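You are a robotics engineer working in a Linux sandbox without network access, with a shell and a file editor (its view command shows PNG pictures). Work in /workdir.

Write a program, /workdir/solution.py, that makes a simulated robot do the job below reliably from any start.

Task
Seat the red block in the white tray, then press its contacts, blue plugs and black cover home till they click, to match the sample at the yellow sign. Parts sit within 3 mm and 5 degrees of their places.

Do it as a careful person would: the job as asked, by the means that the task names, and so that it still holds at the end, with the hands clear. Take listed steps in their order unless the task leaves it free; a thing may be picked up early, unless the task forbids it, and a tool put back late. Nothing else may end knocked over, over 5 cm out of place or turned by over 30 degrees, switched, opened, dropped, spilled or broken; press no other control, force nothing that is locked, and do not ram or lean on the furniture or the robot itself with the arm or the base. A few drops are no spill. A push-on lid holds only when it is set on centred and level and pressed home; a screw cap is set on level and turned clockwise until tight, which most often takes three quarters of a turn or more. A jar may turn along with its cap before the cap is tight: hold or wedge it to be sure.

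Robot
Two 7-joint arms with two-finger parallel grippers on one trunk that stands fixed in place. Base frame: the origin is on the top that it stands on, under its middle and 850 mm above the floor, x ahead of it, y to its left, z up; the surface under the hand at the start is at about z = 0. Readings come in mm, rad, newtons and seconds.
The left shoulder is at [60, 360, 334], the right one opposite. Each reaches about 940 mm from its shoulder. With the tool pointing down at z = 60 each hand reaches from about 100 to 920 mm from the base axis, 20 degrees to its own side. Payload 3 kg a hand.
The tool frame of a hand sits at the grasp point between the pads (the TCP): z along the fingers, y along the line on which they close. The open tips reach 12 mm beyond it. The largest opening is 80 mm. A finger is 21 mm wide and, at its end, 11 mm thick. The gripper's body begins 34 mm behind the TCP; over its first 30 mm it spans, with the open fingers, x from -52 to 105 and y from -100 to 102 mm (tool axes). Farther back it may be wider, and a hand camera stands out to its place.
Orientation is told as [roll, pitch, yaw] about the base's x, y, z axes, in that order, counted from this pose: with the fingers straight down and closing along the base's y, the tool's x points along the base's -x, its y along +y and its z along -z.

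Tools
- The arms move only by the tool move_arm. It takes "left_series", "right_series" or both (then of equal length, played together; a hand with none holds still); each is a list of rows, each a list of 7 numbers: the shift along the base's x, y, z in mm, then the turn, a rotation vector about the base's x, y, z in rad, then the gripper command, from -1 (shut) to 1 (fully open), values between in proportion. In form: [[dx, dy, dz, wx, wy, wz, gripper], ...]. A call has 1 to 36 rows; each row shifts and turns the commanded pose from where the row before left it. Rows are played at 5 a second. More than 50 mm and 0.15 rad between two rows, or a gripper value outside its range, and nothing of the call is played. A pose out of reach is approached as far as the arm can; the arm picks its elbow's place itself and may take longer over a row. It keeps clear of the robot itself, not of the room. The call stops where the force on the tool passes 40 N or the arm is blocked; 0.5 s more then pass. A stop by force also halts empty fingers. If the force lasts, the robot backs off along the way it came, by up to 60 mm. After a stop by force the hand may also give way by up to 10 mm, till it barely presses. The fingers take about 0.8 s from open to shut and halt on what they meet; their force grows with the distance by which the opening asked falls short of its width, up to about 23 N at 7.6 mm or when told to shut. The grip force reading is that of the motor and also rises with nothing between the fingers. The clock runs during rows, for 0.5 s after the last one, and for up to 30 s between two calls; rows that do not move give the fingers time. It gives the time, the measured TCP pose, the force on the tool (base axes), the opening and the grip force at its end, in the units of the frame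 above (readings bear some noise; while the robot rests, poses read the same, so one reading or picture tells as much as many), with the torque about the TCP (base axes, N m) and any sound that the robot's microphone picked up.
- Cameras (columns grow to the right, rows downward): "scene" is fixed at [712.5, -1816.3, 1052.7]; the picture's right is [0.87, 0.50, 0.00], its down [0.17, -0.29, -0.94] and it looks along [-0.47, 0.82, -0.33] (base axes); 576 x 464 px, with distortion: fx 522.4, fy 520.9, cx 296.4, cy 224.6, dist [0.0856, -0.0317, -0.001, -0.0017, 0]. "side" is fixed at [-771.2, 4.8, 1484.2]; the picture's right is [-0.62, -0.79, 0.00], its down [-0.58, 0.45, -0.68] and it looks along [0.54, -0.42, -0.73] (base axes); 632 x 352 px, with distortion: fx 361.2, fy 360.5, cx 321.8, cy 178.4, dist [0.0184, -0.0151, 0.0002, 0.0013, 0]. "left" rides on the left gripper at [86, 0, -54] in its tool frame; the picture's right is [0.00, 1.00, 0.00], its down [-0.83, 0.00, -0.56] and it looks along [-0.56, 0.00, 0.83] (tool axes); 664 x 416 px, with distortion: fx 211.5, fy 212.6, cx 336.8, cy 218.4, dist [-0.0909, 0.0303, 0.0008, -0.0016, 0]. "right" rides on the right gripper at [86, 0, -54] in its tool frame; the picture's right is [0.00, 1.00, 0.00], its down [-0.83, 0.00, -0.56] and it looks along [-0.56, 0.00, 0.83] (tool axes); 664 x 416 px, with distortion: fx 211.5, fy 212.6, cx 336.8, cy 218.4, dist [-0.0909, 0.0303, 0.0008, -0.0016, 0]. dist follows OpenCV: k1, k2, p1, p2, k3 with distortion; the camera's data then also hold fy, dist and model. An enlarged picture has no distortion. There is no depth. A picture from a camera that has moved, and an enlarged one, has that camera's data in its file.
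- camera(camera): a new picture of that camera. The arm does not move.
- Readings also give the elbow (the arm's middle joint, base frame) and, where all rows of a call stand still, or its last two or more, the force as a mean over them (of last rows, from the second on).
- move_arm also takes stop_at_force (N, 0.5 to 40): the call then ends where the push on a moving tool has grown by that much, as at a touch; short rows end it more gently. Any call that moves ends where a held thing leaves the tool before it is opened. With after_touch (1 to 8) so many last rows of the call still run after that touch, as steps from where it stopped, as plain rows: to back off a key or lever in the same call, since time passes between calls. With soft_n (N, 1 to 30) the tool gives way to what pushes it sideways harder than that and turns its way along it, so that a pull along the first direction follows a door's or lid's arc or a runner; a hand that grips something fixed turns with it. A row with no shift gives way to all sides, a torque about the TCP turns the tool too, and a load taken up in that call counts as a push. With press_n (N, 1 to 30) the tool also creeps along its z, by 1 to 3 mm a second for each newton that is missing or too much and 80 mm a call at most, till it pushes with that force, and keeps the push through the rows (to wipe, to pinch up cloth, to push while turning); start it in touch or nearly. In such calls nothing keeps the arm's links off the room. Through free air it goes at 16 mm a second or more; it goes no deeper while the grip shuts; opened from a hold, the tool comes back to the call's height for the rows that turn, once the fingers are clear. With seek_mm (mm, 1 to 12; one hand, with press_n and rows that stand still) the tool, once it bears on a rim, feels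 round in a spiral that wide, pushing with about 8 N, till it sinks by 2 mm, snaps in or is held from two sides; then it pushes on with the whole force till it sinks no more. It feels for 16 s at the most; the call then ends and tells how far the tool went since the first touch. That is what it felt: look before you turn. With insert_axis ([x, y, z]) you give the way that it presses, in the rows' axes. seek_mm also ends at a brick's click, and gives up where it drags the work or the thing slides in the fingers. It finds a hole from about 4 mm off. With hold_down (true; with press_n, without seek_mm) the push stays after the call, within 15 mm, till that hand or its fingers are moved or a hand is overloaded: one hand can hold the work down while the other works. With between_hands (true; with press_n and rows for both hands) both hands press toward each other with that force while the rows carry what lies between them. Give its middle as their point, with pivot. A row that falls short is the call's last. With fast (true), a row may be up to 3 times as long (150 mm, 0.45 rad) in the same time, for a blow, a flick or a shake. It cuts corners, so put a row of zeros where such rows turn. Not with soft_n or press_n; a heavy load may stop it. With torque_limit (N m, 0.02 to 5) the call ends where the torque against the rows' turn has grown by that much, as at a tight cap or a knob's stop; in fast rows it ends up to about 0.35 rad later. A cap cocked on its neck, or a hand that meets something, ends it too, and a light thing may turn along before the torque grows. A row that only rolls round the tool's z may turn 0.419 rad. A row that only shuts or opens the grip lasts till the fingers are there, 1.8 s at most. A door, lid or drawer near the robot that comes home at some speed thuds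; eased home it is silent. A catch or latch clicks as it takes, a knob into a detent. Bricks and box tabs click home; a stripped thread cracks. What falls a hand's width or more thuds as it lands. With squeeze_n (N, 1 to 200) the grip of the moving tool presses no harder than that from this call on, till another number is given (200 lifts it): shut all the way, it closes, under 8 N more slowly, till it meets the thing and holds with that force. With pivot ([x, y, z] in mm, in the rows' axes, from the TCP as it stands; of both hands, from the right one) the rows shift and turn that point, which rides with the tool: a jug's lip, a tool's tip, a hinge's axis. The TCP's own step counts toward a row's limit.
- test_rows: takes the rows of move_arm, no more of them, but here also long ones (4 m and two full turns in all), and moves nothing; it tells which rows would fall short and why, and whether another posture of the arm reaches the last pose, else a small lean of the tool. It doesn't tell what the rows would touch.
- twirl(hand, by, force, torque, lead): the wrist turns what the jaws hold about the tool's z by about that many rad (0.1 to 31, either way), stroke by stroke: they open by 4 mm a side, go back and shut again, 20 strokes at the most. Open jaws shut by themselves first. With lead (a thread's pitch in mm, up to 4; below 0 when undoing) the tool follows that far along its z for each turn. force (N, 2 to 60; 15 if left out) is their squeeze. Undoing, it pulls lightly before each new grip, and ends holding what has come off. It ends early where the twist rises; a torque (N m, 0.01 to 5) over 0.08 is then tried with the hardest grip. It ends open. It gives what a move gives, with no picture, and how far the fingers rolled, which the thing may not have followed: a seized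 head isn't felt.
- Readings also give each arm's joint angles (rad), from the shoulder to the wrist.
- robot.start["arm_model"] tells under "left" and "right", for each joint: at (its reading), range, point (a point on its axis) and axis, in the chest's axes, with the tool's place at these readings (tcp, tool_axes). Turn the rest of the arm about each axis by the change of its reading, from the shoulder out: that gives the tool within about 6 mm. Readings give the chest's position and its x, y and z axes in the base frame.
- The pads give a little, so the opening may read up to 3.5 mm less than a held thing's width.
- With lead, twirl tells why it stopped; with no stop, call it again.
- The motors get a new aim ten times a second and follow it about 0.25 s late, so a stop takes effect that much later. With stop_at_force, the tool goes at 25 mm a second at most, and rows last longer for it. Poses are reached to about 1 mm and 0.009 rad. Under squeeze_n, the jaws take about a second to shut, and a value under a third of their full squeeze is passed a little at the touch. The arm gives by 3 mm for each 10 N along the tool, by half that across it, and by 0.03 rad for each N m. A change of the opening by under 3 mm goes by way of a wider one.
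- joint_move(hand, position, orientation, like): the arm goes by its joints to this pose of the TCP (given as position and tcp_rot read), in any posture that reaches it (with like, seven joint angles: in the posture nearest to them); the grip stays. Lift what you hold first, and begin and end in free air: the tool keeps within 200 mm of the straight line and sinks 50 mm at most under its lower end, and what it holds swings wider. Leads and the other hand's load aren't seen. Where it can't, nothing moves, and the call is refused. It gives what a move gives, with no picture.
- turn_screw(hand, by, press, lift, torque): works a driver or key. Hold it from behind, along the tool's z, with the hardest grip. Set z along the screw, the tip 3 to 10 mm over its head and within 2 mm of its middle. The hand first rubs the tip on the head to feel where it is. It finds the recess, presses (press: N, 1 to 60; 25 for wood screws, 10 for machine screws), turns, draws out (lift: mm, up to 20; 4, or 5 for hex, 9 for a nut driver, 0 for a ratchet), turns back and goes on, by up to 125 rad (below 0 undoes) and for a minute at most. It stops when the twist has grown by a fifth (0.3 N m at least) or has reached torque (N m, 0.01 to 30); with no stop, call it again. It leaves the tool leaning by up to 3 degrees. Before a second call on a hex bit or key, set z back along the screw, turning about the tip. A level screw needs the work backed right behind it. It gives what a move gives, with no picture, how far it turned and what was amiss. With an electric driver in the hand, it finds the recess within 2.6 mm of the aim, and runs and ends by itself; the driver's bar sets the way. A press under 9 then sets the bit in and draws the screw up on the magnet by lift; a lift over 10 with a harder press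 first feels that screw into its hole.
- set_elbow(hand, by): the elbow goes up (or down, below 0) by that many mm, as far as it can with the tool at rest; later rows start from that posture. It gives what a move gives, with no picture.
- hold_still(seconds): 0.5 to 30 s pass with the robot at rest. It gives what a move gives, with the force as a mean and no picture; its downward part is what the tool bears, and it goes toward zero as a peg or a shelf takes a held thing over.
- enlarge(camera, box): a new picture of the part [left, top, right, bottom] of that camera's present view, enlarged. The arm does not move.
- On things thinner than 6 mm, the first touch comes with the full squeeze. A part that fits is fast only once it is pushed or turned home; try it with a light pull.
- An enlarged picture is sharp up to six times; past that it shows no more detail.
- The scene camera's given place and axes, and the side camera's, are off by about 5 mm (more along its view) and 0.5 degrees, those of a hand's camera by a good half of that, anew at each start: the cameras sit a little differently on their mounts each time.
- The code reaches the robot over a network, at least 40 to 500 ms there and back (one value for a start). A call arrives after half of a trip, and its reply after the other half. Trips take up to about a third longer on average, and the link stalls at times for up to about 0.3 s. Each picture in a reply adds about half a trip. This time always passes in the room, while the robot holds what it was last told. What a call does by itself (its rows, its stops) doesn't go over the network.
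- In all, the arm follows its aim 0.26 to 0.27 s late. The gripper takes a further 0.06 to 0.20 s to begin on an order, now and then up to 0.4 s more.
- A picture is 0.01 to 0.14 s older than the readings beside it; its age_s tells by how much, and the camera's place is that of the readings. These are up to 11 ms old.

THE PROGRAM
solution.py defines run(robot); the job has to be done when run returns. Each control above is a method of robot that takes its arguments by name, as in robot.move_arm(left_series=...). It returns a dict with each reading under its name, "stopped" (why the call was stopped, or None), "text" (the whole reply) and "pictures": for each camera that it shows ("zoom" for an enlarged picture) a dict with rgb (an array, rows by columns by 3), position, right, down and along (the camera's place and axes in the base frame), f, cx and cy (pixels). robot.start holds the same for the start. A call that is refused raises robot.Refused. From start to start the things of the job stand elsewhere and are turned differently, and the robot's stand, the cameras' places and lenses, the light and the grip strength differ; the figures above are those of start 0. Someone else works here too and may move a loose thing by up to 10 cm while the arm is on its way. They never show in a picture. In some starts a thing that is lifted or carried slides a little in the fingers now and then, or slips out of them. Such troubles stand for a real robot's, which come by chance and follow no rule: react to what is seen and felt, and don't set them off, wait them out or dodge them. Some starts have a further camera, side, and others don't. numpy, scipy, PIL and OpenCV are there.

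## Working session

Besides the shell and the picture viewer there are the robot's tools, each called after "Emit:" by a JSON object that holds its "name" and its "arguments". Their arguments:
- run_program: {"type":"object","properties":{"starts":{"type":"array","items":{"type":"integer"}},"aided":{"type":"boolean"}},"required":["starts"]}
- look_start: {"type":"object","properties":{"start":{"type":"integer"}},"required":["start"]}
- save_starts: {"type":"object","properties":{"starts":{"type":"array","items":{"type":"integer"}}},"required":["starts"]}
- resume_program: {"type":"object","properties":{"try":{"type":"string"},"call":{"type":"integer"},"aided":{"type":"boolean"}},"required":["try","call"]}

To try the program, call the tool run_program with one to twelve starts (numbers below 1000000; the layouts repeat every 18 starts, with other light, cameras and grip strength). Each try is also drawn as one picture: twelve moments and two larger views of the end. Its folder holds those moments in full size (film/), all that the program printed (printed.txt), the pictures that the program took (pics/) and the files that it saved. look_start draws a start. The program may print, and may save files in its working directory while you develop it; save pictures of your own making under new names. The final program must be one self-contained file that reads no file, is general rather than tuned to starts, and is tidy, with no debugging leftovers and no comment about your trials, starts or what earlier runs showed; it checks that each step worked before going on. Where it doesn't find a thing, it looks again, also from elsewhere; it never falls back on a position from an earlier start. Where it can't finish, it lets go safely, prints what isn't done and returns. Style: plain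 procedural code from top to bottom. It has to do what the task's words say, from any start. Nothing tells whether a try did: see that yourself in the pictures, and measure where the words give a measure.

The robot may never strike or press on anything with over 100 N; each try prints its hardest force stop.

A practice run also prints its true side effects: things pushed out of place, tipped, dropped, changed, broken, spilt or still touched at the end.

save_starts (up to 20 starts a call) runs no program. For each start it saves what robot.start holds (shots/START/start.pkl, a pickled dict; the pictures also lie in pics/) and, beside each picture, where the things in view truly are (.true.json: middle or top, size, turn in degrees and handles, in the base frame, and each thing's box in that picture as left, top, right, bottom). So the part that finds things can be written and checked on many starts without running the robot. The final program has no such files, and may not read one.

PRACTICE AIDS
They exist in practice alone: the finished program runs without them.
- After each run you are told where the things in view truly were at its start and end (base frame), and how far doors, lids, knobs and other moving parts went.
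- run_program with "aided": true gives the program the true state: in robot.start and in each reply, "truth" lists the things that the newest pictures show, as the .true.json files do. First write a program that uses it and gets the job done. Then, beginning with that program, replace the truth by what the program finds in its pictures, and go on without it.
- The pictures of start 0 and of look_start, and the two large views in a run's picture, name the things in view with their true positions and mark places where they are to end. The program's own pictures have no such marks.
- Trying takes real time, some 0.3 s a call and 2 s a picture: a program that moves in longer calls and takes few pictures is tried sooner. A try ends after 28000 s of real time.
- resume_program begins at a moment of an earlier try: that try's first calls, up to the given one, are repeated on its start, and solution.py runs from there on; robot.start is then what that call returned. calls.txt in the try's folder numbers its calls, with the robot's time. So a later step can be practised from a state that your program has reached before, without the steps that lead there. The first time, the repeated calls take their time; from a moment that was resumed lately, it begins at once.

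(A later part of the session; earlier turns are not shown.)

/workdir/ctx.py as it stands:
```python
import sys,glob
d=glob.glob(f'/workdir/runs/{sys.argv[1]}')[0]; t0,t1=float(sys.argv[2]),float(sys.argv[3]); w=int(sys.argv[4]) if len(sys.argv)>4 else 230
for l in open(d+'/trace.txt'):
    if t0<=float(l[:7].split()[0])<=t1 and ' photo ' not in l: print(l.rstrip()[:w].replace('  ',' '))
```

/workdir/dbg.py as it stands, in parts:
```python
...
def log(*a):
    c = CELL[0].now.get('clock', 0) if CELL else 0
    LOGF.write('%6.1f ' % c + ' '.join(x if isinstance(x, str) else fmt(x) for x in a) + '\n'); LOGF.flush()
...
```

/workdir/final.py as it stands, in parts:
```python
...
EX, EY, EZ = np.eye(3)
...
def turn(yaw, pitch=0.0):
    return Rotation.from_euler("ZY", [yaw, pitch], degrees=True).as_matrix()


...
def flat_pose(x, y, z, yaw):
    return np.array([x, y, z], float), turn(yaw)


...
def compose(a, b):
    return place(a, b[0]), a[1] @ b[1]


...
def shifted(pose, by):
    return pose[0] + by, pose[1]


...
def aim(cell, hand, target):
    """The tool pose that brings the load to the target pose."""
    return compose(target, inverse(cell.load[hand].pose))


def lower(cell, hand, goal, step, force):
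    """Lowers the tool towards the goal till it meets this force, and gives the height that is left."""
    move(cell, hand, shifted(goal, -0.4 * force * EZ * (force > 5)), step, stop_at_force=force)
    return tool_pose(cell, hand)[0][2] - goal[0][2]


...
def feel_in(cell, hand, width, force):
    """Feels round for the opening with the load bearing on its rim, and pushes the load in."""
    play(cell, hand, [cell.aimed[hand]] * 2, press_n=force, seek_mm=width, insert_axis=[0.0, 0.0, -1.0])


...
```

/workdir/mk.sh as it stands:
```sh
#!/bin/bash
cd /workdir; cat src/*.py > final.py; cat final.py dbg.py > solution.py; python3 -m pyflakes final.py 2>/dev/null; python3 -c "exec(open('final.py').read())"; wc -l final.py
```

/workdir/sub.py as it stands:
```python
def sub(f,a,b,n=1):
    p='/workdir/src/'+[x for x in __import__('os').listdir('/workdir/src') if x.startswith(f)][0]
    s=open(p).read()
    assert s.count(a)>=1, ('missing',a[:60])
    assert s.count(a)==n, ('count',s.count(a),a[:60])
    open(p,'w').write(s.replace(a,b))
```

View /workdir/runs/032_start418/film.png

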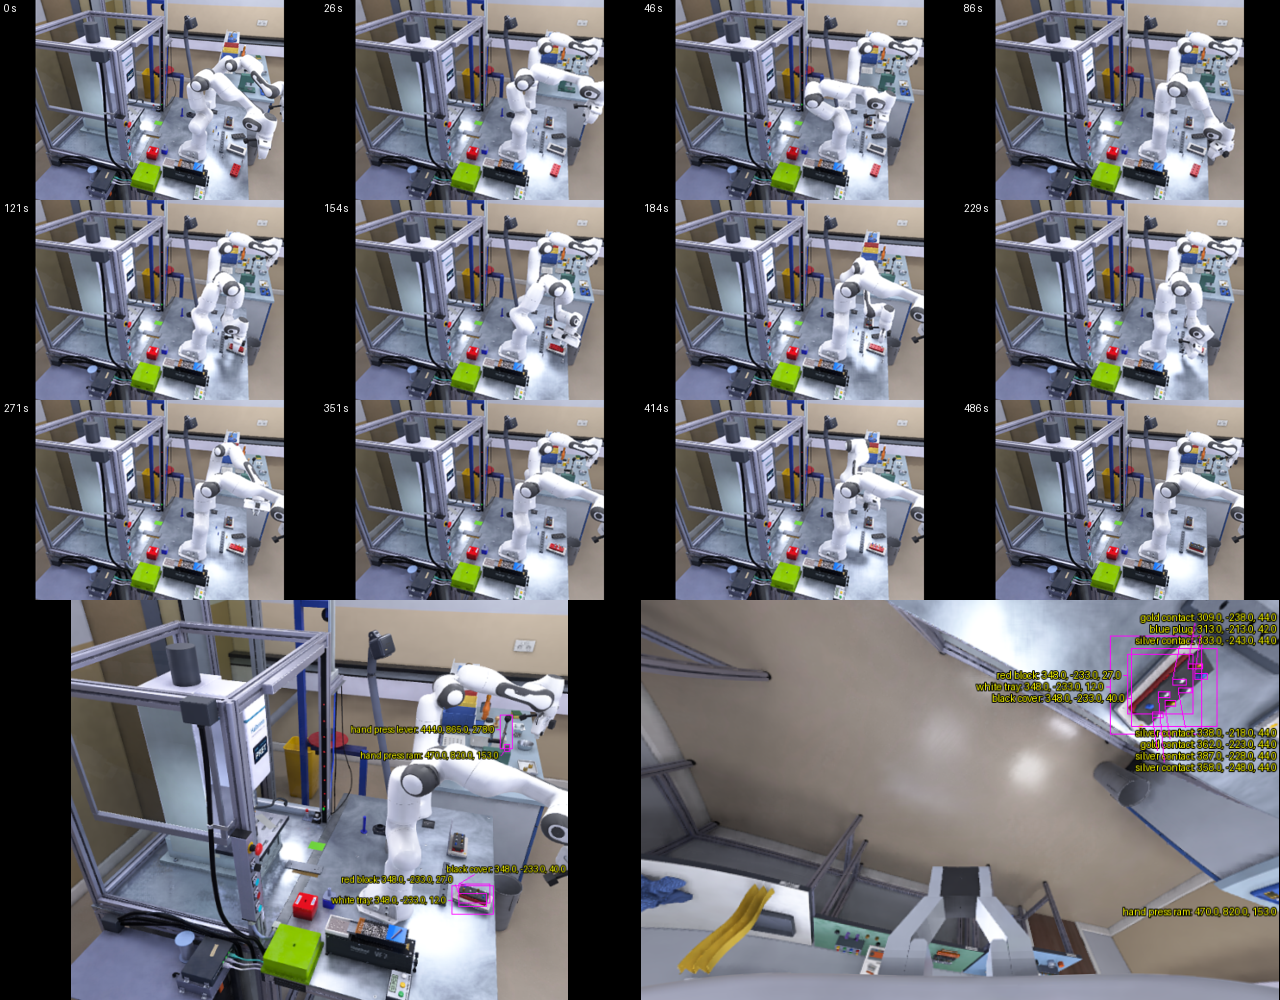

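```bash
cd /workdir && cat > e20.py <<'EOF'
from sub import sub
sub('f', '''    lower(cell, hand, aim(cell, hand, shifted(seat, 13 * EZ)), 8.0, 5.0)
    if all(lower(cell, hand, aim(cell, hand, seat), 2.0, force) > 3.5 for force in (7.0, 9.0)):
        feel_in(cell, hand, 3.0, 6.0)
''', '''    for x, y in ((0, 0), (1, 1), (-1, -1), (1, -1), (-1, 1), (0, 1.6), (0, -1.6), (1.6, 0), (-1.6, 0), (0, 0)):
        goal = aim(cell, hand, compose(seat, flat_pose(x, y, 0, 0)))
        lower(cell, hand, shifted(goal, 13 * EZ), 8.0, 5.0)
        if any(lower(cell, hand, goal, 2.0, force) < 3.5 for force in (7.0, 9.0)):
            break
    else:
        feel_in(cell, hand, 3.0, 6.0)
''')
sub('f', '''    """Sets the block into the tray's pocket, key dot to key dot, and checks that it sits flat."""
''', '''    """Sets the block into the tray's pocket, key dot to key dot, and checks that it sits flat.

    If it meets the rim it is lifted and tried a little to one side, since sliding it would drag the tray along.
    """
''')
EOF
python3 e20.py && cat > test_block.py <<'EOF'

_bo = bring_over
def bring_over(cell, hand, base, height):
    seat = _bo(cell, hand, base, height)
    a = np.random.default_rng().uniform(0, 360)
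    log('OFFSET', float(a))
    return compose(seat, (turn(a) @ EX * 1.3, np.eye(3)))
def read_sample(cell): cell.pattern = []
def make_room(cell): pass
def seat_cover(cell): pass
EOF
./mk.sh && cat final.py dbg.py test_block.py > solution.py
```

```text
1689 final.py
```

Emit:
{"name": "run_program", "arguments": {"starts": [418,203,226,230,371,401,406,0], "aided": true}}

```text
start 418: the program ran to its end; ended at 125 s after 68 calls; force stops 0; side effects: none; picture: runs/033_start418/film.png
truly, at the start (base frame, mm): white tray middle [350.0, -232.0, 12.0], turned 167.0 degrees; red block middle [346.0, -447.0, 12.0], turned 77.0 degrees; silver contact middle [250.0, -343.0, 21.0], turned -62.0 degrees; silver contact middle [394.0, -351.0, 21.0], turned -26.0 degrees; blue plug middle [194.0, -92.0, 19.0], turned 66.0 degrees; blue plug middle [170.0, -12.0, 19.0], turned -164.0 degrees; silver contact middle [176.0, -261.0, 21.0], turned 126.0 degrees; silver contact middle [183.0, -163.0, 6.0], turned -94.0 degrees; gold contact middle [267.0, -115.0, 21.0], turned 86.0 degrees; black cover middle [362.0, -63.0, 10.0], turned 27.0 degrees; backlight button middle [140.0, -683.0, 34.0], slid to -0.0 (shut 0.0, open 4.0); hopper lid middle [49.0, -613.0, 140.0], turned to -0.0 degrees (shut 0.0, open 112.0)
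truly, at the end (base frame, mm): white tray middle [351.0, -232.0, 12.0], turned 168.0 degrees; red block middle [351.0, -233.0, 27.0], turned 168.0 degrees; silver contact middle [250.0, -343.0, 21.0], turned -62.0 degrees; gold contact middle [149.0, -70.0, 21.0], turned 9.0 degrees; silver contact middle [394.0, -351.0, 21.0], turned -26.0 degrees; blue plug middle [194.0, -92.0, 19.0], turned 66.0 degrees; blue plug middle [170.0, -12.0, 19.0], turned -164.0 degrees; silver contact middle [176.0, -261.0, 21.0], turned 126.0 degrees; silver contact middle [183.0, -163.0, 6.0], turned -94.0 degrees; gold contact middle [267.0, -115.0, 21.0], turned 86.0 degrees; black cover middle [362.0, -63.0, 10.0], turned 27.0 degrees; hand press lever middle [444.0, 865.0, 278.0], turned to -0.0 degrees (shut 0.0, open 72.0); hand press ram middle [470.0, 820.0, 153.0], slid to 0.0 (shut 0.0, open 22.0)
truly, parts that move: backlight button slides from 0 (shut) to 4 (open) mm: -0 at the start, -0 to -0 on the way, -0 at the end; hopper lid turns from 0 (shut) to 112 (open) degrees: -0 at the start, -0 to -0 on the way, -0 at the end; hand press ram slides from 0 (shut) to 22 (open) mm: 0 at the start, 0 to 0 on the way, 0 at the end; hand press lever turns from 0 (shut) to 72 (open) degrees: -0 at the start, -0 to -0 on the way, -0 at the end
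125 Done.
real 296 cpu 44 pics 18 clicks 0

start 203: the program ran to its end; ended at 104 s after 57 calls; force stops 0; side effects: none; picture: runs/033_start203/film.png
truly, at the start (base frame, mm): white tray middle [465.0, 61.0, 12.0], turned 132.0 degrees; red block middle [574.0, -87.0, 12.0], turned 4.0 degrees; silver contact middle [358.0, -185.0, 21.0], turned 128.0 degrees; gold contact middle [392.0, 32.0, 21.0], turned -87.0 degrees; silver contact middle [438.0, -13.0, 21.0], turned -102.0 degrees; blue plug middle [254.0, -81.0, 19.0], turned -124.0 degrees; blue plug middle [177.0, -5.0, 19.0], turned 88.0 degrees; silver contact middle [300.0, -79.0, 21.0], turned 57.0 degrees; silver contact middle [377.0, -134.0, 21.0], turned -173.0 degrees; gold contact middle [357.0, 56.0, 21.0], turned -123.0 degrees; black cover middle [343.0, 138.0, 10.0], turned -124.0 degrees; hopper lid middle [539.0, -470.0, 140.0], turned to -0.0 degrees (shut 0.0, open 112.0); backlight button middle [653.0, -455.0, 34.0], slid to -0.0 (shut 0.0, open 4.0); contact rack middle [357.0, -25.0, 10.0], turned 135.0 degrees
truly, at the end (base frame, mm): white tray middle [465.0, 61.0, 12.0], turned 132.0 degrees; red block middle [465.0, 61.0, 27.0], turned 132.0 degrees; silver contact middle [358.0, -185.0, 21.0], turned 128.0 degrees; gold contact middle [392.0, 32.0, 21.0], turned -87.0 degrees; silver contact middle [438.0, -13.0, 21.0], turned -102.0 degrees; blue plug middle [254.0, -81.0, 19.0], turned -124.0 degrees; blue plug middle [177.0, -5.0, 19.0], turned 88.0 degrees; silver contact middle [300.0, -79.0, 21.0], turned 57.0 degrees; silver contact middle [377.0, -134.0, 21.0], turned -173.0 degrees; gold contact middle [357.0, 56.0, 21.0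], turned -123.0 degrees; black cover middle [343.0, 138.0, 10.0], turned -124.0 degrees; hopper lid middle [539.0, -470.0, 140.0], turned to -0.0 degrees (shut 0.0, open 112.0); backlight button middle [653.0, -455.0, 34.0], slid to -0.0 (shut 0.0, open 4.0)
truly, parts that move: hopper lid turns from 0 (shut) to 112 (open) degrees: -0 at the start, -0 to -0 on the way, -0 at the end; backlight button slides from 0 (shut) to 4 (open) mm: -0 at the start, -0 to -0 on the way, -0 at the end
104 Done.
real 271 cpu 40 pics 16 clicks 0

start 226: the program ran to its end; ended at 109 s after 66 calls; force stops 0; side effects: none; picture: runs/033_start226/film.png
truly, at the start (base frame, mm): white tray middle [486.0, 23.0, 12.0], turned -143.0 degrees; red block middle [578.0, -119.0, 12.0], turned 100.0 degrees; silver contact middle [425.0, -163.0, 21.0], turned 67.0 degrees; gold contact middle [346.0, -13.0, 25.0], turned 135.0 degrees; silver contact middle [414.0, -81.0, 25.0], turned 135.0 degrees; blue plug middle [407.0, 55.0, 19.0], turned 84.0 degrees; silver contact middle [328.0, -112.0, 21.0], turned 160.0 degrees; silver contact middle [308.0, -50.0, 21.0], turned 41.0 degrees; gold contact middle [435.0, 79.0, 21.0], turned -137.0 degrees; black cover middle [363.0, 144.0, 10.0], turned -126.0 degrees; hopper lid middle [539.0, -470.0, 140.0], turned to -0.0 degrees (shut 0.0, open 112.0); backlight button middle [653.0, -455.0, 34.0], slid to -0.0 (shut 0.0, open 4.0); bent pin middle [419.0, -556.0, 110.0], turned 45.0 degrees; straight pin middle [434.0, -584.0, 110.0], turned -180.0 degrees; straight pin middle [424.0, -592.0, 110.0], turned 158.0 degrees; straight pin middle [412.0, -594.0, 110.0], turned 90.0 degrees
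truly, at the end (base frame, mm): white tray middle [486.0, 23.0, 12.0], turned -143.0 degrees; red block middle [487.0, 22.0, 27.0], turned -143.0 degrees; silver contact middle [425.0, -163.0, 21.0], turned 67.0 degrees; gold contact middle [346.0, -13.0, 25.0], turned 135.0 degrees; silver contact middle [414.0, -81.0, 25.0], turned 135.0 degrees; blue plug middle [213.0, 66.0, 19.0], turned -165.0 degrees; blue plug middle [407.0, 55.0, 19.0], turned 84.0 degrees; silver contact middle [328.0, -112.0, 21.0], turned 160.0 degrees; silver contact middle [308.0, -50.0, 21.0], turned 41.0 degrees; gold contact middle [435.0, 79.0, 21.0], turned -137.0 degrees; black cover middle [363.0, 144.0, 10.0], turned -126.0 degrees; hopper lid middle [539.0, -470.0, 140.0], turned to -0.0 degrees (shut 0.0, open 112.0); backlight button middle [653.0, -455.0, 34.0], slid to -0.0 (shut 0.0, open 4.0)
truly, parts that move: hopper lid turns from 0 (shut) to 112 (open) degrees: -0 at the start, -0 to -0 on the way, -0 at the end; backlight button slides from 0 (shut) to 4 (open) mm: -0 at the start, -0 to -0 on the way, -0 at the end
109 Done.
real 276 cpu 37 pics 16 clicks 0

start 230: the program ran to its end; ended at 107 s after 55 calls; force stops 0; side effects: none; picture: runs/033_start230/film.png
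truly, at the start (base frame, mm): white tray middle [464.0, 42.0, 12.0], turned 137.0 degrees; red block middle [555.0, -94.0, 12.0], turned -110.0 degrees; silver contact middle [341.0, -140.0, 21.0], turned 87.0 degrees; gold contact middle [415.0, -9.0, 21.0], turned -32.0 degrees; silver contact middle [344.0, -70.0, 21.0], turned -154.0 degrees; blue plug middle [225.0, -9.0, 19.0], turned 134.0 degrees; blue plug middle [195.0, 62.0, 19.0], turned -113.0 degrees; silver contact middle [445.0, -52.0, 21.0], turned -72.0 degrees; silver contact middle [293.0, -60.0, 21.0], turned 60.0 degrees; gold contact middle [375.0, 26.0, 21.0], turned -24.0 degrees; black cover middle [337.0, 136.0, 10.0], turned -61.0 degrees; hopper lid middle [539.0, -470.0, 140.0], turned to -0.0 degrees (shut 0.0, open 112.0); backlight button middle [653.0, -455.0, 34.0], slid to -0.0 (shut 0.0, open 4.0); contact rack middle [357.0, -25.0, 10.0], turned 135.0 degrees
truly, at the end (base frame, mm): white tray middle [464.0, 42.0, 12.0], turned 137.0 degrees; red block middle [463.0, 42.0, 27.0], turned 137.0 degrees; silver contact middle [341.0, -140.0, 21.0], turned 87.0 degrees; gold contact middle [415.0, -9.0, 21.0], turned -32.0 degrees; silver contact middle [344.0, -70.0, 21.0], turned -154.0 degrees; blue plug middle [225.0, -9.0, 19.0], turned 134.0 degrees; blue plug middle [195.0, 62.0, 19.0], turned -113.0 degrees; silver contact middle [445.0, -52.0, 21.0], turned -72.0 degrees; silver contact middle [293.0, -60.0, 21.0], turned 60.0 degrees; gold contact middle [375.0, 26.0, 21.0], turned -24.0 degrees; black cover middle [337.0, 136.0, 10.0], turned -61.0 degrees; hopper lid middle [539.0, -470.0, 140.0], turned to -0.0 degrees (shut 0.0, open 112.0); backlight button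 middle [653.0, -455.0, 34.0], slid to -0.0 (shut 0.0, open 4.0)
truly, parts that move: hopper lid turns from 0 (shut) to 112 (open) degrees: -0 at the start, -0 to -0 on the way, -0 at the end; backlight button slides from 0 (shut) to 4 (open) mm: -0 at the start, -0 to -0 on the way, -0 at the end
107 Done.
real 271 cpu 40 pics 16 clicks 0

start 371: the program ran to its end; ended at 167 s after 104 calls; force stops 0; side effects: none; picture: runs/033_start371/film.png
truly, at the start (base frame, mm): white tray middle [432.0, 63.0, 12.0], turned -64.0 degrees; red block middle [575.0, -137.0, 12.0], turned -102.0 degrees; silver contact middle [507.0, -75.0, 21.0], turned -33.0 degrees; gold contact middle [262.0, 12.0, 21.0], turned -150.0 degrees; silver contact middle [310.0, -60.0, 21.0], turned -79.0 degrees; blue plug middle [339.0, 40.0, 19.0], turned -127.0 degrees; blue plug middle [299.0, 198.0, 19.0], turned 34.0 degrees; silver contact middle [391.0, -59.0, 25.0], turned 135.0 degrees; silver contact middle [532.0, -5.0, 21.0], turned -55.0 degrees; gold contact middle [243.0, -103.0, 21.0], turned -80.0 degrees; black cover middle [345.0, 148.0, 10.0], turned -136.0 degrees; hopper lid middle [539.0, -470.0, 140.0], turned to -0.0 degrees (shut 0.0, open 112.0); contact rack middle [357.0, -25.0, 10.0], turned 135.0 degrees; backlight button middle [653.0, -455.0, 34.0], slid to -0.0 (shut 0.0, open 4.0); straight pin middle [434.0, -581.0, 110.0], turned -177.0 degrees; straight pin middle [434.0, -584.0, 110.0], turned -180.0 degrees
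truly, at the end (base frame, mm): white tray middle [432.0, 63.0, 12.0], turned -64.0 degrees; red block middle [432.0, 63.0, 27.0], turned -64.0 degrees; silver contact middle [507.0, -75.0, 21.0], turned -33.0 degrees; gold contact middle [262.0, 12.0, 21.0], turned -150.0 degrees; silver contact middle [310.0, -60.0, 21.0], turned -79.0 degrees; blue plug middle [339.0, 40.0, 19.0], turned -127.0 degrees; blue plug middle [299.0, 198.0, 19.0], turned 34.0 degrees; silver contact middle [391.0, -59.0, 25.0], turned 135.0 degrees; silver contact middle [532.0, -5.0, 21.0], turned -55.0 degrees; gold contact middle [243.0, -103.0, 21.0], turned -80.0 degrees; black cover middle [345.0, 148.0, 10.0], turned -136.0 degrees; hopper lid middle [539.0, -470.0, 140.0], turned to -0.0 degrees (shut 0.0, open 112.0); backlight button middle [653.0, -455.0, 34.0], slid to -0.0 (shut 0.0, open 4.0)
truly, parts that move: hopper lid turns from 0 (shut) to 112 (open) degrees: -0 at the start, -0 to -0 on the way, -0 at the end; backlight button slides from 0 (shut) to 4 (open) mm: -0 at the start, -0 to -0 on the way, -0 at the end
80 block: it slipped out of the fingers
102 block: it is no longer where it was
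167 Done.
real 411 cpu 65 pics 28 clicks 0

start 401: the program ran to its end; ended at 103 s after 57 calls; force stops 0; side effects: none; picture: runs/033_start401/film.png
truly, at the start (base frame, mm): white tray middle [465.0, 61.0, 12.0], turned 132.0 degrees; red block middle [574.0, -87.0, 12.0], turned 4.0 degrees; silver contact middle [358.0, -185.0, 21.0], turned 128.0 degrees; gold contact middle [392.0, 32.0, 21.0], turned -87.0 degrees; silver contact middle [438.0, -13.0, 21.0], turned -102.0 degrees; silver contact middle [300.0, -79.0, 21.0], turned 57.0 degrees; silver contact middle [377.0, -134.0, 21.0], turned -173.0 degrees; gold contact middle [357.0, 56.0, 21.0], turned -123.0 degrees; black cover middle [343.0, 138.0, 10.0], turned -124.0 degrees; hopper lid middle [539.0, -470.0, 140.0], turned to -0.0 degrees (shut 0.0, open 112.0); backlight button middle [653.0, -455.0, 34.0], slid to -0.0 (shut 0.0, open 4.0); contact rack middle [357.0, -25.0, 10.0], turned 135.0 degrees
truly, at the end (base frame, mm): white tray middle [465.0, 61.0, 12.0], turned 132.0 degrees; red block middle [465.0, 60.0, 27.0], turned 132.0 degrees; silver contact middle [358.0, -185.0, 21.0], turned 128.0 degrees; gold contact middle [392.0, 32.0, 21.0], turned -87.0 degrees; silver contact middle [438.0, -13.0, 21.0], turned -102.0 degrees; blue plug middle [254.0, -81.0, 19.0], turned -124.0 degrees; blue plug middle [177.0, -5.0, 19.0], turned 88.0 degrees; silver contact middle [300.0, -79.0, 21.0], turned 57.0 degrees; silver contact middle [377.0, -134.0, 21.0], turned -173.0 degrees; gold contact middle [357.0, 56.0, 21.0], turned -123.0 degrees; black cover middle [343.0, 138.0, 10.0], turned -124.0 degrees; hopper lid middle [539.0, -470.0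, 140.0], turned to -0.0 degrees (shut 0.0, open 112.0); backlight button middle [653.0, -455.0, 34.0], slid to -0.0 (shut 0.0, open 4.0)
truly, parts that move: hopper lid turns from 0 (shut) to 112 (open) degrees: -0 at the start, -0 to -0 on the way, -0 at the end; backlight button slides from 0 (shut) to 4 (open) mm: -0 at the start, -0 to -0 on the way, -0 at the end
103 Done.
real 240 cpu 36 pics 16 clicks 0

start 406: the program ran to its end; ended at 111 s after 65 calls; force stops 0; side effects: none; picture: runs/033_start406/film.png
truly, at the start (base frame, mm): white tray middle [486.0, 23.0, 12.0], turned -143.0 degrees; red block middle [578.0, -119.0, 12.0], turned 100.0 degrees; silver contact middle [425.0, -163.0, 21.0], turned 67.0 degrees; gold contact middle [346.0, -13.0, 25.0], turned 135.0 degrees; silver contact middle [414.0, -81.0, 25.0], turned 135.0 degrees; blue plug middle [213.0, 66.0, 19.0], turned -165.0 degrees; blue plug middle [407.0, 55.0, 19.0], turned 84.0 degrees; silver contact middle [328.0, -112.0, 21.0], turned 160.0 degrees; silver contact middle [308.0, -50.0, 21.0], turned 41.0 degrees; gold contact middle [435.0, 79.0, 21.0], turned -137.0 degrees; black cover middle [363.0, 144.0, 10.0], turned -126.0 degrees; hopper lid middle [539.0, -470.0, 140.0], turned to -0.0 degrees (shut 0.0, open 112.0); backlight button middle [653.0, -455.0, 34.0], slid to -0.0 (shut 0.0, open 4.0); contact rack middle [357.0, -25.0, 10.0], turned 135.0 degrees
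truly, at the end (base frame, mm): white tray middle [486.0, 22.0, 12.0], turned -143.0 degrees; red block middle [486.0, 22.0, 27.0], turned -143.0 degrees; silver contact middle [425.0, -163.0, 21.0], turned 67.0 degrees; gold contact middle [346.0, -13.0, 25.0], turned 135.0 degrees; silver contact middle [414.0, -81.0, 25.0], turned 135.0 degrees; blue plug middle [213.0, 66.0, 19.0], turned -165.0 degrees; blue plug middle [407.0, 55.0, 19.0], turned 84.0 degrees; silver contact middle [328.0, -112.0, 21.0], turned 160.0 degrees; silver contact middle [308.0, -50.0, 21.0], turned 41.0 degrees; gold contact middle [435.0, 79.0, 21.0], turned -137.0 degrees; black cover middle [363.0, 144.0, 10.0], turned -126.0 degrees; hopper lid middle [539.0, -470.0, 140.0], turned to -0.0 degrees (shut 0.0, open 112.0); backlight button middle [653.0, -455.0, 34.0], slid to -0.0 (shut 0.0, open 4.0)
truly, parts that move: hopper lid turns from 0 (shut) to 112 (open) degrees: -0 at the start, -0 to -0 on the way, -0 at the end; backlight button slides from 0 (shut) to 4 (open) mm: -0 at the start, -0 to -0 on the way, -0 at the end
111 Done.
real 292 cpu 40 pics 16 clicks 0

start 0: the program ran to its end; ended at 92 s after 56 calls; force stops 0; side effects: none; picture: runs/033_start0/film.png
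truly, at the start (base frame, mm): white tray middle [415.0, 71.0, 12.0], turned -27.0 degrees; red block middle [563.0, -60.0, 12.0], turned -141.0 degrees; silver contact middle [505.0, -178.0, 21.0], turned 174.0 degrees; gold contact middle [323.0, -94.0, 21.0], turned 111.0 degrees; silver contact middle [414.0, -81.0, 25.0], turned 135.0 degrees; silver contact middle [478.0, -161.0, 21.0], turned 143.0 degrees; silver contact middle [401.0, -129.0, 21.0], turned 100.0 degrees; black cover middle [306.0, 226.0, 10.0], turned -55.0 degrees; hopper lid middle [539.0, -470.0, 140.0], turned to -0.0 degrees (shut 0.0, open 112.0); backlight button middle [653.0, -455.0, 34.0], slid to -0.0 (shut 0.0, open 4.0); straight pin middle [451.0, -572.0, 110.0], turned 21.0 degrees; straight pin middle [439.0, -568.0, 110.0], turned 63.0 degrees; straight pin middle [430.0, -572.0, 110.0], turned 72.0 degrees; straight pin middle [423.0, -571.0, 110.0], turned 73.0 degrees; straight pin middle [434.0, -581.0, 110.0], turned -177.0 degrees; straight pin middle [434.0, -584.0, 110.0], turned -180.0 degrees
truly, at the end (base frame, mm): white tray middle [415.0, 71.0, 12.0], turned -27.0 degrees; red block middle [415.0, 71.0, 27.0], turned -27.0 degrees; silver contact middle [505.0, -178.0, 21.0], turned 174.0 degrees; gold contact middle [323.0, -94.0, 21.0], turned 111.0 degrees; silver contact middle [414.0, -81.0, 25.0], turned 135.0 degrees; blue plug middle [254.0, 2.0, 19.0], turned -114.0 degrees; blue plug middle [207.0, 88.0, 19.0], turned 80.0 degrees; silver contact middle [478.0, -161.0, 21.0], turned 143.0 degrees; silver contact middle [401.0, -129.0, 21.0], turned 100.0 degrees; gold contact middle [254.0, 98.0, 21.0], turned -19.0 degrees; black cover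 middle [306.0, 226.0, 10.0], turned -55.0 degrees; hopper lid middle [539.0, -470.0, 140.0], turned to -0.0 degrees (shut 0.0, open 112.0); backlight button middle [653.0, -455.0, 34.0], slid to -0.0 (shut 0.0, open 4.0)
truly, parts that move: hopper lid turns from 0 (shut) to 112 (open) degrees: -0 at the start, -0 to -0 on the way, -0 at the end; backlight button slides from 0 (shut) to 4 (open) mm: -0 at the start, -0 to -0 on the way, -0 at the end
92 Done.
real 236 cpu 37 pics 16 clicks 0
```

```bash
cd /workdir; for d in runs/033_*; do echo -n "$d feels $(grep -c ' feel' $d/trace.txt): "; awk '/OFFSET/{p=1} p&&/ lower /{printf "%s ", $3}' $d/trace.txt; echo; done; python3 ctx.py 033_start371 72 135 230 | grep -v "noway\|play"
```

```text
runs/033_start0 feels 0: 0.12 0.72 
runs/033_start203 feels 0: -0.01 1.49 
runs/033_start226 feels 0: 1.00 10.10 9.80 -0.40 9.70 9.40 -0.60 9.70 9.90 -0.70 9.00 1.10 
runs/033_start230 feels 0: -0.43 0.87 
runs/033_start371 feels 0: -0.14 9.26 9.46 -0.24 9.26 9.26 -0.54 7.66 1.46 
runs/033_start401 feels 0: -0.07 7.63 1.03 
runs/033_start406 feels 0: -0.74 9.96 9.96 -0.44 9.96 9.36 -0.14 9.16 8.76 -0.44 0.66 
runs/033_start418 feels 0: -1.34 9.36 9.66 -0.64 8.86 1.26 
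 72.5 grasp block <575.5 -136.2 0.0|-102.1 -0.0 -0.0> [right,<575.5 -136.2 22.5|77.9 0.0 0.0>] 68
 76.7 closed <-0.4 -0.0 23.3|180.0 -0.3 0.0> 49.90
 79.8 PRINT block: it slipped out of the fingers
 79.8 == seat_block real 223 cpu 39
 79.8 == search_patch [523.9 52.9 111.3] real 223 cpu 39
 85.9 find_part [pic12,pic13,pic14] block <570.9 -89.7 -0.7|-98.4 0.0 -0.0> 0.75
 85.9 find_pins [pic12,pic13,pic14] s[508. -74.9 20.5  1.7]:0.57 s[533.5 -4.7 19.7  1.4]:0.52 s[501.4 -52.  20.6  4.8]:0.22 s[409.2 147.  19.9  0.2]:0.16 s[470.7 145.7 20.8  1.5]:0.12 s[536.7 -82.7 21.3  3.5]:0.11 
 95.7 best_part [pic15,pic16] block <570.5 -89.6 -0.2|-98.3 0.0 -0.0> 0.80
 95.7 find_pins [pic15,pic16] s[507.1 -75.2 21.  1.3]:0.40 s[ 559.2 -144.   1.8  89.8]:0.20 s[ 514.6 -101.2  20.8  4.4]:0.15 s[536.3 -37.2 21.  1.5]:0.15
 102.2 grasp block <570.5 -89.6 -0.2|-98.3 0.0 -0.0> [right,<567.0 -113.4 22.3|81.7 -0.0 0.0>] 68
 102.2 PRINT block: it is no longer where it was
 102.2 == seat_block real 272 cpu 49
 102.2 == search_patch [570.5 -89.6 -0.2] real 272 cpu 49
 109.7 find_part [pic18,pic19,pic20] block <562.8 -167.8 -0.5|-104.4 0.0 0.0> 0.81
 109.7 find_pins [pic18,pic19,pic20] s[532.  -5.3 20.5  1.3]:0.48 s[507.3 -75.3 20.5  0.3]:0.47 s[455.2 -13.6  5.1 92. ]:0.27 s[ 436.4 -103.7  24.5  7.6]:0.22 s[507.4 25.5 21.2  1.3]:0.17 s[426.8 22.  26.6 94.1]:0
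 121.8 best_part [pic21,pic22] block <562.4 -167.7 -0.2|-104.3 -0.0 -0.0> 0.80
 121.8 find_pins [pic21,pic22] s[ 510.2 -108.4  21.1  4. ]:0.17 s[ 539.4 -145.6  1.1  92.8]:0.14
 128.5 grasp block <562.4 -167.7 -0.2|-104.3 -0.0 -0.0> [right,<562.4 -167.7 22.3|75.7 0.0 0.0>] 68
 132.8 closed <-0.0 -0.0 22.8|180.0 -0.3 -0.0> 49.90
```

```bash
cd /workdir && cat src/b_vision.py src/c_pins.py
```

```text
# ---------------------------------------------------------------- pictures

def project(pic, points):
    q = local(pic["pose"], points)
    return q[..., :2] / np.maximum(q[..., 2:], 1.0) * pic["f"] + pic["centre"]


def sample(image, uv):
    flat = uv.reshape(-1, 2).astype(np.float32)
    padded = np.zeros((len(flat) // 1024 + 1, 1024, 2), np.float32)
    padded.reshape(-1, 2)[:len(flat)] = flat
    values = cv2.remap(image, padded, None, cv2.INTER_LINEAR, borderMode=cv2.BORDER_REPLICATE)
    return values.reshape(-1, image.shape[2])[:len(flat)].reshape(uv.shape[:-1] + image.shape[2:])


def in_view(pic, points, screens=()):
    uv = project(pic, points)
    inside = ((uv > 2) & (uv < np.array(pic["rgb"].shape[1::-1]) - 3)).all(-1)
    return inside & ~blocked(pic["screens"] + pic["load"] + list(screens), pic["pose"][0], points)


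def colours(pics, points, screens=()):
    """The colours at these points, from all pictures that show them."""
    found = [sample(p["rgb"], project(p, points))[in_view(p, points, screens)] for p in pics]
    return np.concatenate(found)


def hue(rgb, name):
    r, g, b = np.moveaxis(rgb, -1, 0)
    lead = {"red": r - 2 * g + b - np.abs(g - b), "gold": np.minimum(r, 1.5 * g) - b, "blue": b - (r + g) / 2}[name]
    return lead / (rgb.max(-1) + 20.0)


def hue_at(pics, points, name, screens=()):
    rgb = colours(pics, points, screens)
    return float(np.median(hue(rgb, name))) if len(rgb) else 0.0


def edge_field(rgb, blur):
    """For each pixel, the strength and doubled direction of its edge, as a vector."""
    smooth = cv2.GaussianBlur(np.log(rgb + 25.0), (0, 0), blur)
    gx, gy = (cv2.Sobel(smooth, cv2.CV_32F, a, 1 - a, scale=blur / 8) for a in (1, 0))
    xx, yy, xy = (gx * gx).mean(-1), (gy * gy).mean(-1), (gx * gy).mean(-1)
    floor = max(0.018 ** 2, 8 * float(np.median(xx + yy)))
    return np.dstack([(xx - yy) / (xx + yy + floor), 2 * xy / (xx + yy + floor)])


def support(pic, edges, screens=()):
    """How much of these edges the picture shows, and how much of them it could show."""
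    points, tangents, weights = edges
    normal = unit((np.cross(tangents, points - pic["pose"][0]) @ pic["pose"][1])[..., :2])
    field = sample(pic["edges"], project(pic, points))
    match = field[..., 0] * (normal[..., 0] ** 2 - normal[..., 1] ** 2) + field[..., 1] * 2 * normal.prod(-1)
    weights = weights * in_view(pic, points, screens)
    return (match * weights).sum(-1), weights.sum(-1)


def quality(pics, model, pose, screens=()):
    shown, total = np.sum([support(p, model(pose, p["pose"][0]), screens) for p in pics], axis=0)
    return shown / (total + 5.0)


def fit(pics, model, pose, spread, reaches, screens=()):
    """Moves a pose till the model's edges lie on those in the pictures.

    spread: how far it may be off along and about its own axes; reaches: the search width per round.
    """
    first = pose
    prior = np.diag(1 / np.r_[spread[:3], np.radians(spread[3:])] ** 2)
    for reach in reaches:
        rows, offsets, trust = [], [], []
        for pic in pics:
            eye = pic["pose"][0]
            points, tangents, weights = model(pose, eye)
            keep = (weights > 0) & in_view(pic, points, screens)
            if not keep.any():
                continue
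            points, tangents, weights = points[keep], tangents[keep], weights[keep]
            pixel = np.linalg.norm(pose[0] - eye) / pic["f"]
            width = max(reach, 1.5 * pixel)
            steps = np.arange(-np.ceil(2 * width / pixel) - 2, np.ceil(2 * width / pixel) + 3) * pixel / 2
            normal = unit(np.cross(tangents, points - eye))
            line = points[:, None] + steps[:, None] * normal[:, None]
            profile = sum(sample(pic["rgb"], project(pic, line + k * pixel * tangents[:, None])) for k in (-1, 0, 1))
            slope = ndimage.gaussian_filter1d(np.log(profile / 3 + 25.0), 1.6, axis=1, order=1, mode="nearest")
            slope = np.linalg.norm(slope, axis=-1)
            peak = (slope[:, 1:-1] >= slope[:, :-2]) & (slope[:, 1:-1] > slope[:, 2:])
            best = 1 + (np.sqrt(slope[:, 1:-1]) * peak * np.exp(-(steps[1:-1] / width) ** 2)).argmax(1)
            before, at, after = (slope[np.arange(len(best)), best + k] for k in (-1, 0, 1))
            offsets.append(steps[best] + np.clip((after - before) / (2 * at - before - after + 1e-9), -1, 1) * pixel / 4)
            trust.append(weights * peak.any(1) * at ** 2 / (at ** 2 + 0.015 ** 2) / (0.3 ** 2 + pixel ** 2))
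            rows.append(np.hstack([normal @ pose[1], np.cross(points - pose[0], normal) @ pose[1]]))
        if not rows:
            break
        rows, offsets, trust = np.vstack(rows), np.concatenate(offsets), np.concatenate(trust)
        gone = np.r_[local(first, pose[0]), Rotation.from_matrix(first[1].T @ pose[1]).as_rotvec()]
        step = np.zeros(6)
        for scale in (1.0, 0.5, 0.3, 0.3):
            weight = trust / (1 + ((offsets - rows @ step) / (scale * reach)) ** 2)
            step = np.linalg.solve((rows.T * weight) @ rows + prior, (rows.T * weight) @ offsets - prior @ gone)
        pose = compose(pose, (step[:3], Rotation.from_rotvec(step[3:]).as_matrix()))
    return pose


# ---------------------------------------------------------------- edge models

def polyline(vertices, z, weight=1.0):
    rows = []
    for a, b in zip(np.array(vertices[:-1], float), np.array(vertices[1:], float)):
        length = np.linalg.norm(b - a)
        for t in np.linspace(3, length - 3, int(length / 2.5)):
            rows.append([*(a + t * unit(b - a)), z, *unit(b - a), 0, weight])
    return rows


def rectangle(x, y, z, weight=1.0, key=0.0):
    return polyline([(-x + key, -y), (x, -y), (x, y), (-x, y), (-x, -y + key)] + [(-x + key, -y)] * (key > 0), z, weight)


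def rings(centres, radius, z, weight=1.0):
    angles = np.linspace(0, 2 * np.pi, 16, endpoint=False)
    return [[c[0] + radius * np.cos(a), c[1] + radius * np.sin(a), z, -np.sin(a), np.cos(a), 0, weight]
            for c in centres for a in angles]


EDGES = {
    "tray": rectangle(70, 42, 23.5, 0.5) + rectangle(52.5, 25.5, 23, 1.0, 9.0) + rings([KEY_DOT["tray"]], 4.5, 24, 2.0),
    "sample": rectangle(55.3, 24.8, 49.8) + rings(HOLES, 5.0, 50, 0.5) + rings([KEY_DOT["tray"]], 4.5, 24, 2.0)
    + polyline([(-70, 42), (-70, -42), (70, -42), (70, 42)], 23.5, 0.5),
    "block": rectangle(51.7, 24.7, 23.6, 0.5, 9.0) + rings(HOLES, 5.0, 24) + rings(HOLES, 3.7, 22.7, 0.5)
    + rings([KEY_DOT["block"]], 1.8, 24),
    "cover": rectangle(55.3, 24.8, 19.8) + rings(HOLES, 5.0, 20),
    "rack": rectangle(127.7, 14.7, 19.7, 0.5) + rings(RACK_HOLES, 4.2, 20),
}


def model_of(name):
    """A function that gives the edges of a thing at a pose, as seen from an eye."""
    if name in PIN_LENGTH:
        return lambda pose, eye: pin_outline(name, pose[0], pose[1][:, 2], eye)
    table = np.array(EDGES[name])
    return lambda pose, eye: (place(pose, table[:, :3]), table[:, 3:6] @ pose[1].T, table[:, 6])


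def pin_outline(kind, foot, axis, eye):
    """The edges of pins as seen from the eye; foot and axis may hold many pins at once."""
    radius, length = PIN_RADIUS[kind], PIN_LENGTH[kind]
    foot, axis = foot[..., None, :], axis[..., None, :]
    sight = unit(eye - foot - 22 * axis)
    cos = (sight * axis).sum(-1)
    sin = np.sqrt(np.maximum(1 - cos ** 2, 1e-4))
    side = unit(np.cross(axis, sight) + 1e-6)
    near, up = np.cross(side, axis), np.cross(sight, side)
    pieces = []
    for r, heights, beyond in ((radius, np.linspace(COLLAR_TOP + 2, length - radius, 5), -cos),
                               (SHANK_RADIUS, np.array([3.0, 6.0, 13.0]), cos)):
        h, s = np.tile(heights, 2), np.repeat([-1.0, 1.0], len(heights))
        clear = np.abs(h - (SHANK + COLLAR_TOP) / 2) * sin > 5 * beyond + 1.5 * sin
        pieces.append((foot + h[:, None] * axis + r * s[:, None] * side, axis, 1.5 * sin * clear))
    a = np.radians(np.arange(-75, 76, 25))[:, None]
    pieces.append((foot + (length - radius) * axis + radius * (np.cos(a) * up + np.sin(a) * side),
                   np.cos(a) * side - np.sin(a) * up, 0.8 * (cos > -0.6)))
    a = np.radians(np.arange(15, 360, 30))[:, None]
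    front, wide = np.cos(a[:, 0]) > 0, np.abs(np.sin(a[:, 0])) > 0.8
    for h, r, shown in ((COLLAR_TOP, COLLAR_RADIUS, front | wide & (cos > 0) | ~wide & (sin < 0.15)),
                        (SHANK, COLLAR_RADIUS, front & (sin > 0.4) | wide & (cos < 0)),
                        (0.3, TIP_RADIUS, 0.8 * (front & (sin > 0.35)))):
        tangent = np.cos(a) * side - np.sin(a) * near
        seen_length = np.linalg.norm(np.cross(tangent, sight), axis=-1)
        pieces.append((foot + h * axis + r * (np.cos(a) * near + np.sin(a) * side), tangent, shown * seen_length))
    return (np.concatenate([p for p, _, _ in pieces], -2),
            np.concatenate([np.broadcast_to(t, p.shape) for p, t, _ in pieces], -2),
            np.concatenate([np.broadcast_to(w, p.shape[:-1]) for p, _, w in pieces], -1))


# ---------------------------------------------------------------- finding things

def ground_grid(centre, half, step, z):
    x, y = np.meshgrid(*(centre[k] + np.arange(-half, half + step / 2, step) for k in (0, 1)))
    return np.dstack([x, y, np.full_like(x, z)])


def peaks(score, count, apart):
    top = (score == ndimage.maximum_filter(score, apart)) & (score > 0)
    order = np.argsort(-score[top])[:count]
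    return [tuple(index) for index in np.argwhere(top)[order]]


def part_guesses(pics, name, ground, half, count):
    """The likeliest poses of a part that lies on this plane, as (score, pose), from its top edges in a plan view."""
    table = np.array(EDGES[name])
    table = table[table[:, 2] > table[:, 2].max() - 1.2]
    plan = ground_grid((0, 0), half, 1.0, table[:, 2].max())
    grid, field, views = place(ground, plan), 0, 0
    for pic in pics:
        seen = in_view(pic, grid[::4, ::4]).repeat(4, 0).repeat(4, 1)[:len(grid), :len(grid)]
        edges = edge_field(sample(pic["rgb"], project(pic, grid)), 1.0)
        field, views = field + (edges[..., 0] + 1j * edges[..., 1]) * seen, views + seen
    field = ndimage.gaussian_filter(field / np.maximum(views, 1), 1.2)[::2, ::2]
    size = fft.next_fast_len(len(field) + SIZE[name][0] // 4 + 8)
    spectrum = fft.fft2(field.astype(np.complex64), (size, size))
    best, best_yaw = np.zeros(field.shape), np.zeros(field.shape)
    for yaw in np.arange(0, 180, 360 / SIZE[name][0]):
        cell = np.round(table[:, :3] @ turn(yaw).T / 2).astype(int)
        tangent = table[:, 3:6] @ turn(yaw).T
        stamp = np.zeros((size, size), np.complex64)
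        np.add.at(stamp, (cell[:, 1], cell[:, 0]), -table[:, 6] * (tangent[:, 0] + 1j * tangent[:, 1]) ** 2)
        score = fft.ifft2(spectrum * np.conj(fft.fft2(stamp))).real[:len(field), :len(field)]
        best_yaw[score > best] = yaw
        best = np.maximum(best, score)
    return [(best[i, j], compose(ground, flat_pose(*plan[2 * i, 2 * j, :2], 0, best_yaw[i, j])))
            for i, j in peaks(best, count, 9)]


def keyed(pics, name, pose):
    """Of a pose and its half turn, the one that has the yellow dot in its place, and how yellow that is."""
    ring = ground_grid(KEY_DOT[name], 1.0, 1.0, KEY_DOT[name][2]).reshape(-1, 3)
    options = [(pose[0], pose[1] @ turn(a)) for a in (0, 180)]
    yellow = [hue_at(pics, place(p, ring), "gold") for p in options]
    return options[int(np.argmax(yellow))], max(yellow)


def looks_like(pics, name, pose, screens):
    """Whether the colours at this pose are those of the part."""
    top = place(pose, [[x, 0, 50 if name == "sample" else SIZE[name][2]] for x in (-45, -25, 0, 25, 45)])
    if (hue_at(pics, top, "red", screens) > 0.2) != (name == "block"):
        return False
    return name not in ("tray", "sample") or keyed(pics, name, pose)[1] > 0.15


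def best_part(pics, name, guesses, spread, screens):
    """The pose that fits best after starting from these guesses, or None."""
    model, best, best_pose = model_of(name), 0.4, None
    for pose in guesses:
        pose = fit(pics, model, pose, spread, (3, 2, 1), screens)
        if name in KEY_DOT:
            pose = keyed(pics, name, pose)[0]
        pose = fit(pics, model, pose, spread, (1.5, 1, 0.7), screens)
        score = quality(pics, model, pose, screens)
        if score > best and looks_like(pics, name, pose, screens):
            best, best_pose = score, pose
    return best_pose


def find_part(pics, name, centre, half, taken=(), z=0.0, screens=()):
    """The pose of a part that lies flat within this square and outside the taken boxes, or None."""
    guesses = [pose for _, pose in part_guesses(pics, name, flat_pose(*centre[:2], z, 0), half, 10)
               if distance_to(taken, pose[0] + 5 * EZ) > 0]
    return best_part(pics, name, guesses, (5, 5, 0.5, 0.01, 0.01, 5), screens)


def find_propped_part(pics, name, centre, sample_pose):
    """The pose of a part that lies on or leans against something near this place, or None."""
    normals = [EZ] + [turn(a, lean) @ EZ for lean, step in ((15, 60), (30, 30), (45, 30)) for a in range(0, 360, step)]
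    guesses = []
    for pic in pics[:2]:
        found = [guess for normal in normals for z in range(14, 90, 12) for guess in part_guesses(
            [pic], name, ([*centre[:2], z] - SIZE[name][2] * normal, swing(EZ, normal)), 100, 2)]
        found = [guess for guess in found if np.linalg.norm((guess[1][0] - sample_pose[0])[:2]) > 45]
        for _, pose in sorted(found, key=lambda guess: -guess[0])[:8]:
            pose = fit([pic], model_of(name), pose, (5, 5, 10, 10, 10, 5), (3, 2, 1.5, 1))
            sight = unit(pose[0] - pic["pose"][0])
            guesses.append(max((shifted(pose, d * sight) for d in np.arange(-12, 13, 1.5)),
                               key=lambda option: quality(pics, model_of(name), option)))
    return best_part(pics, name, guesses, (5, 5, 5, 8, 8, 5), ())


def pin_kind(pics, pose, screens=()):
    points = place(pose, [[0, 0, h] for h in np.arange(20, 35, 2.0)])
    gold, blue = hue_at(pics, points, "gold", screens), hue_at(pics, points, "blue", screens)
    return "gold" if gold > 0.25 else "blue" if blue > 0.3 else "silver"


def middle(name, pose):
    return place(pose, [0, 0, (PIN_LENGTH[name] if name in PIN_LENGTH else SIZE[name][2]) / 2])


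def without(pic, things):
    """A copy of the picture in which the edges that belong to these things are wiped out."""
    wipe = np.zeros(pic["rgb"].shape[:2], np.uint8)
    for name, pose in things:
        width = int(2 + 3 * pic["f"] / np.linalg.norm(pose[0] - pic["pose"][0]))
        for body in thing_boxes(name, pose):
            if local(pic["pose"], corners(body))[:, 2].min() < 20:
                continue
            uv = project(pic, corners(body)).round().astype(int)
            for a, b in BOX_EDGES:
                cv2.line(wipe, uv[a].tolist(), uv[b].tolist(), 1, width)
            if name == "sample" or name in PIN_LENGTH:
                cv2.fillConvexPoly(wipe, cv2.convexHull(uv), 1)
        for uv in project(pic, model_of(name)(pose, pic["pose"][0])[0]).clip(-999, 9999).round().astype(int):
            cv2.circle(wipe, uv.tolist(), width // 2 + 1, 1, -1)
    return dict(pic, edges=pic["edges"] * (1 - wipe)[..., None])


def draped(grid, bodies):
    """The grid after it has been laid over the tops of these boxes."""
    for pose, half in bodies:
        over = (np.abs(local(pose, grid))[..., :2] < half[:2]).all(-1)
        grid[over, 2] = np.maximum(grid[over, 2], pose[0][2] + half[2])
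    return grid


def edge_density(pics, grid, heights, taken):
    """For each place of the grid, how clearly all pictures show edges at these heights above it."""
    total, views = np.zeros(grid.shape[:2]), np.zeros(grid.shape[:2])
    for pic in pics:
        blur = 2.5 * pic["f"] / np.linalg.norm(pic["pose"][0] - grid.mean((0, 1)))
        strength = cv2.GaussianBlur(np.linalg.norm(pic["edges"], axis=-1), (0, 0), blur)[..., None]
        seen = in_view(pic, grid[::3, ::3] + max(heights) * EZ, taken).repeat(3, 0).repeat(3, 1)[:len(grid), :len(grid)]
        total += seen * np.mean([np.log(sample(strength, project(pic, grid + h * EZ))[..., 0] + 0.05) for h in heights], 0)
        views += seen
    return np.exp((total - 1.0) / (views + 0.5)) * (views > 1) * (distance_to(taken, grid + 5 * EZ) > 1.5)


def pin_scores(pics, feet, axes):
    axes = np.broadcast_to(axes, feet.shape)
    shown, total = np.sum([support(p, pin_outline("silver", feet, axes, p["pose"][0])) for p in pics], axis=0)
    return shown / (total + 5.0)


def standing_pins(pics, grid, taken, count):
    density = edge_density(pics, grid, (8.0, 17.0, 26.0, 36.0), taken)
    likely = density > np.sort(density.ravel())[-4000:][0]
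    score = np.zeros(density.shape)
    score[likely] = pin_scores(pics, grid[likely], EZ)
    return [(grid[i, j], np.eye(3)) for i, j in peaks(score, count, 5)]


def raised_pin(pics, foot):
    """The best place near this one for a pin that stands in a hole or hangs by its collar on an edge."""
    feet = ground_grid(foot, 4.5, 1.5, foot[2]).reshape(-1, 3)
    return feet[np.argmax(pin_scores(pics, feet, EZ))], np.eye(3)


def lying_pin(pics, spot):
    axes = np.array([turn(a, 3.0) @ EX for a in range(0, 360, 10)])[:, None]
    along, across = (g.reshape(-1, 1) for g in np.meshgrid(np.arange(6, 37, 3.0), np.arange(-3, 3.1, 1.5)))
    feet = spot + 6.5 * EZ - along * axes * [1, 1, 0] + across * np.cross(EZ, axes)
    i, j = np.unravel_index(np.argmax(pin_scores(pics, feet, axes)), feet.shape[:2])
    return feet[i, j], swing(EZ, axes[i, 0])


def settle_pin(pics, pose, screens):
    """The kind and pose of the pin that fits best near this pose."""
    spread = (3, 3, 3, 5, 5, 0.01) if tilt(pose) > 45 else (3, 3, 1, 4, 4, 0.01)
    for reaches in ((2.5, 1.5), (1, 0.7)):
        kind = pin_kind(pics, pose, screens)
        pose = fit(pics, model_of(kind), pose, spread, reaches, screens)
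    return kind, pose


def find_pins(pics, centre, half, parts, seated, count, guesses):
    """The loose pins within this square, on the table or on a part, as (kind, pose, quality), the surest first."""
    things = list(parts.items()) + seated
    taken, bases = boxes_of(things) + trunk_boxes(), [part for part in parts.items() if part[0] != "sample"]
    whole, pics = pics, [without(pic, things) for pic in pics]

    def judge(kind, pose, screens):
        shown, own = (quality(views, model_of(kind), pose, screens) for views in (whole, pics))
        if tilt(pose) < 45:
            return min(shown, 3.5 * own)
        free = distance_to(taken, place(pose, [[0, 0, 4], [0, 0, SHANK], [0, 0, 34]])).min() > 2.0
        return free * min(shown, 1.3 * own) - 0.06

    grid = draped(ground_grid(centre, half, np.clip(half / 80, 1.2, 2.0), 0.0), boxes_of(bases))
    poses = guesses + standing_pins(pics, grid, taken, count)
    feet = [foot[0] * [1, 1, 0] + (pose[0][2] + SIZE[name][2] - SHANK) * EZ for foot in poses for name, pose in bases
            if 0 < distance_to(thing_boxes(name, pose), foot[0] * [1, 1, 0] + (pose[0][2] + 5) * EZ) < 10]
    feet += [foot for name, pose in bases for foot in place(pose, FEET_IN_HOLES[name])
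             if np.abs(foot - centre)[:2].max() < half]
    poses += [raised_pin(pics, foot) for foot in feet]
    poses += [lying_pin(pics, grid[i, j]) for i, j in peaks(edge_density(pics, grid, (5.0,), taken), count // 2, 7)]
    pins, found = [], boxes_of(seated)
    for kind, pose in sorted((settle_pin(pics, pose, taken) for pose in poses), key=lambda pin: -judge(*pin, taken)):
        score, spot = judge(kind, pose, taken + found), middle(kind, pose)
        if score > 0.1 and distance_to(found, spot) > (3 if score > CERTAIN else 15):
            pins.append((kind, pose, score))
            found += [(body[0], body[1] + 1.5) for body in thing_boxes(kind, pose)]
    return pins
```

```bash
cd /workdir && ./mk.sh && rm -rf src_034 && cp -r src src_034
```

```text
1689 final.py
```

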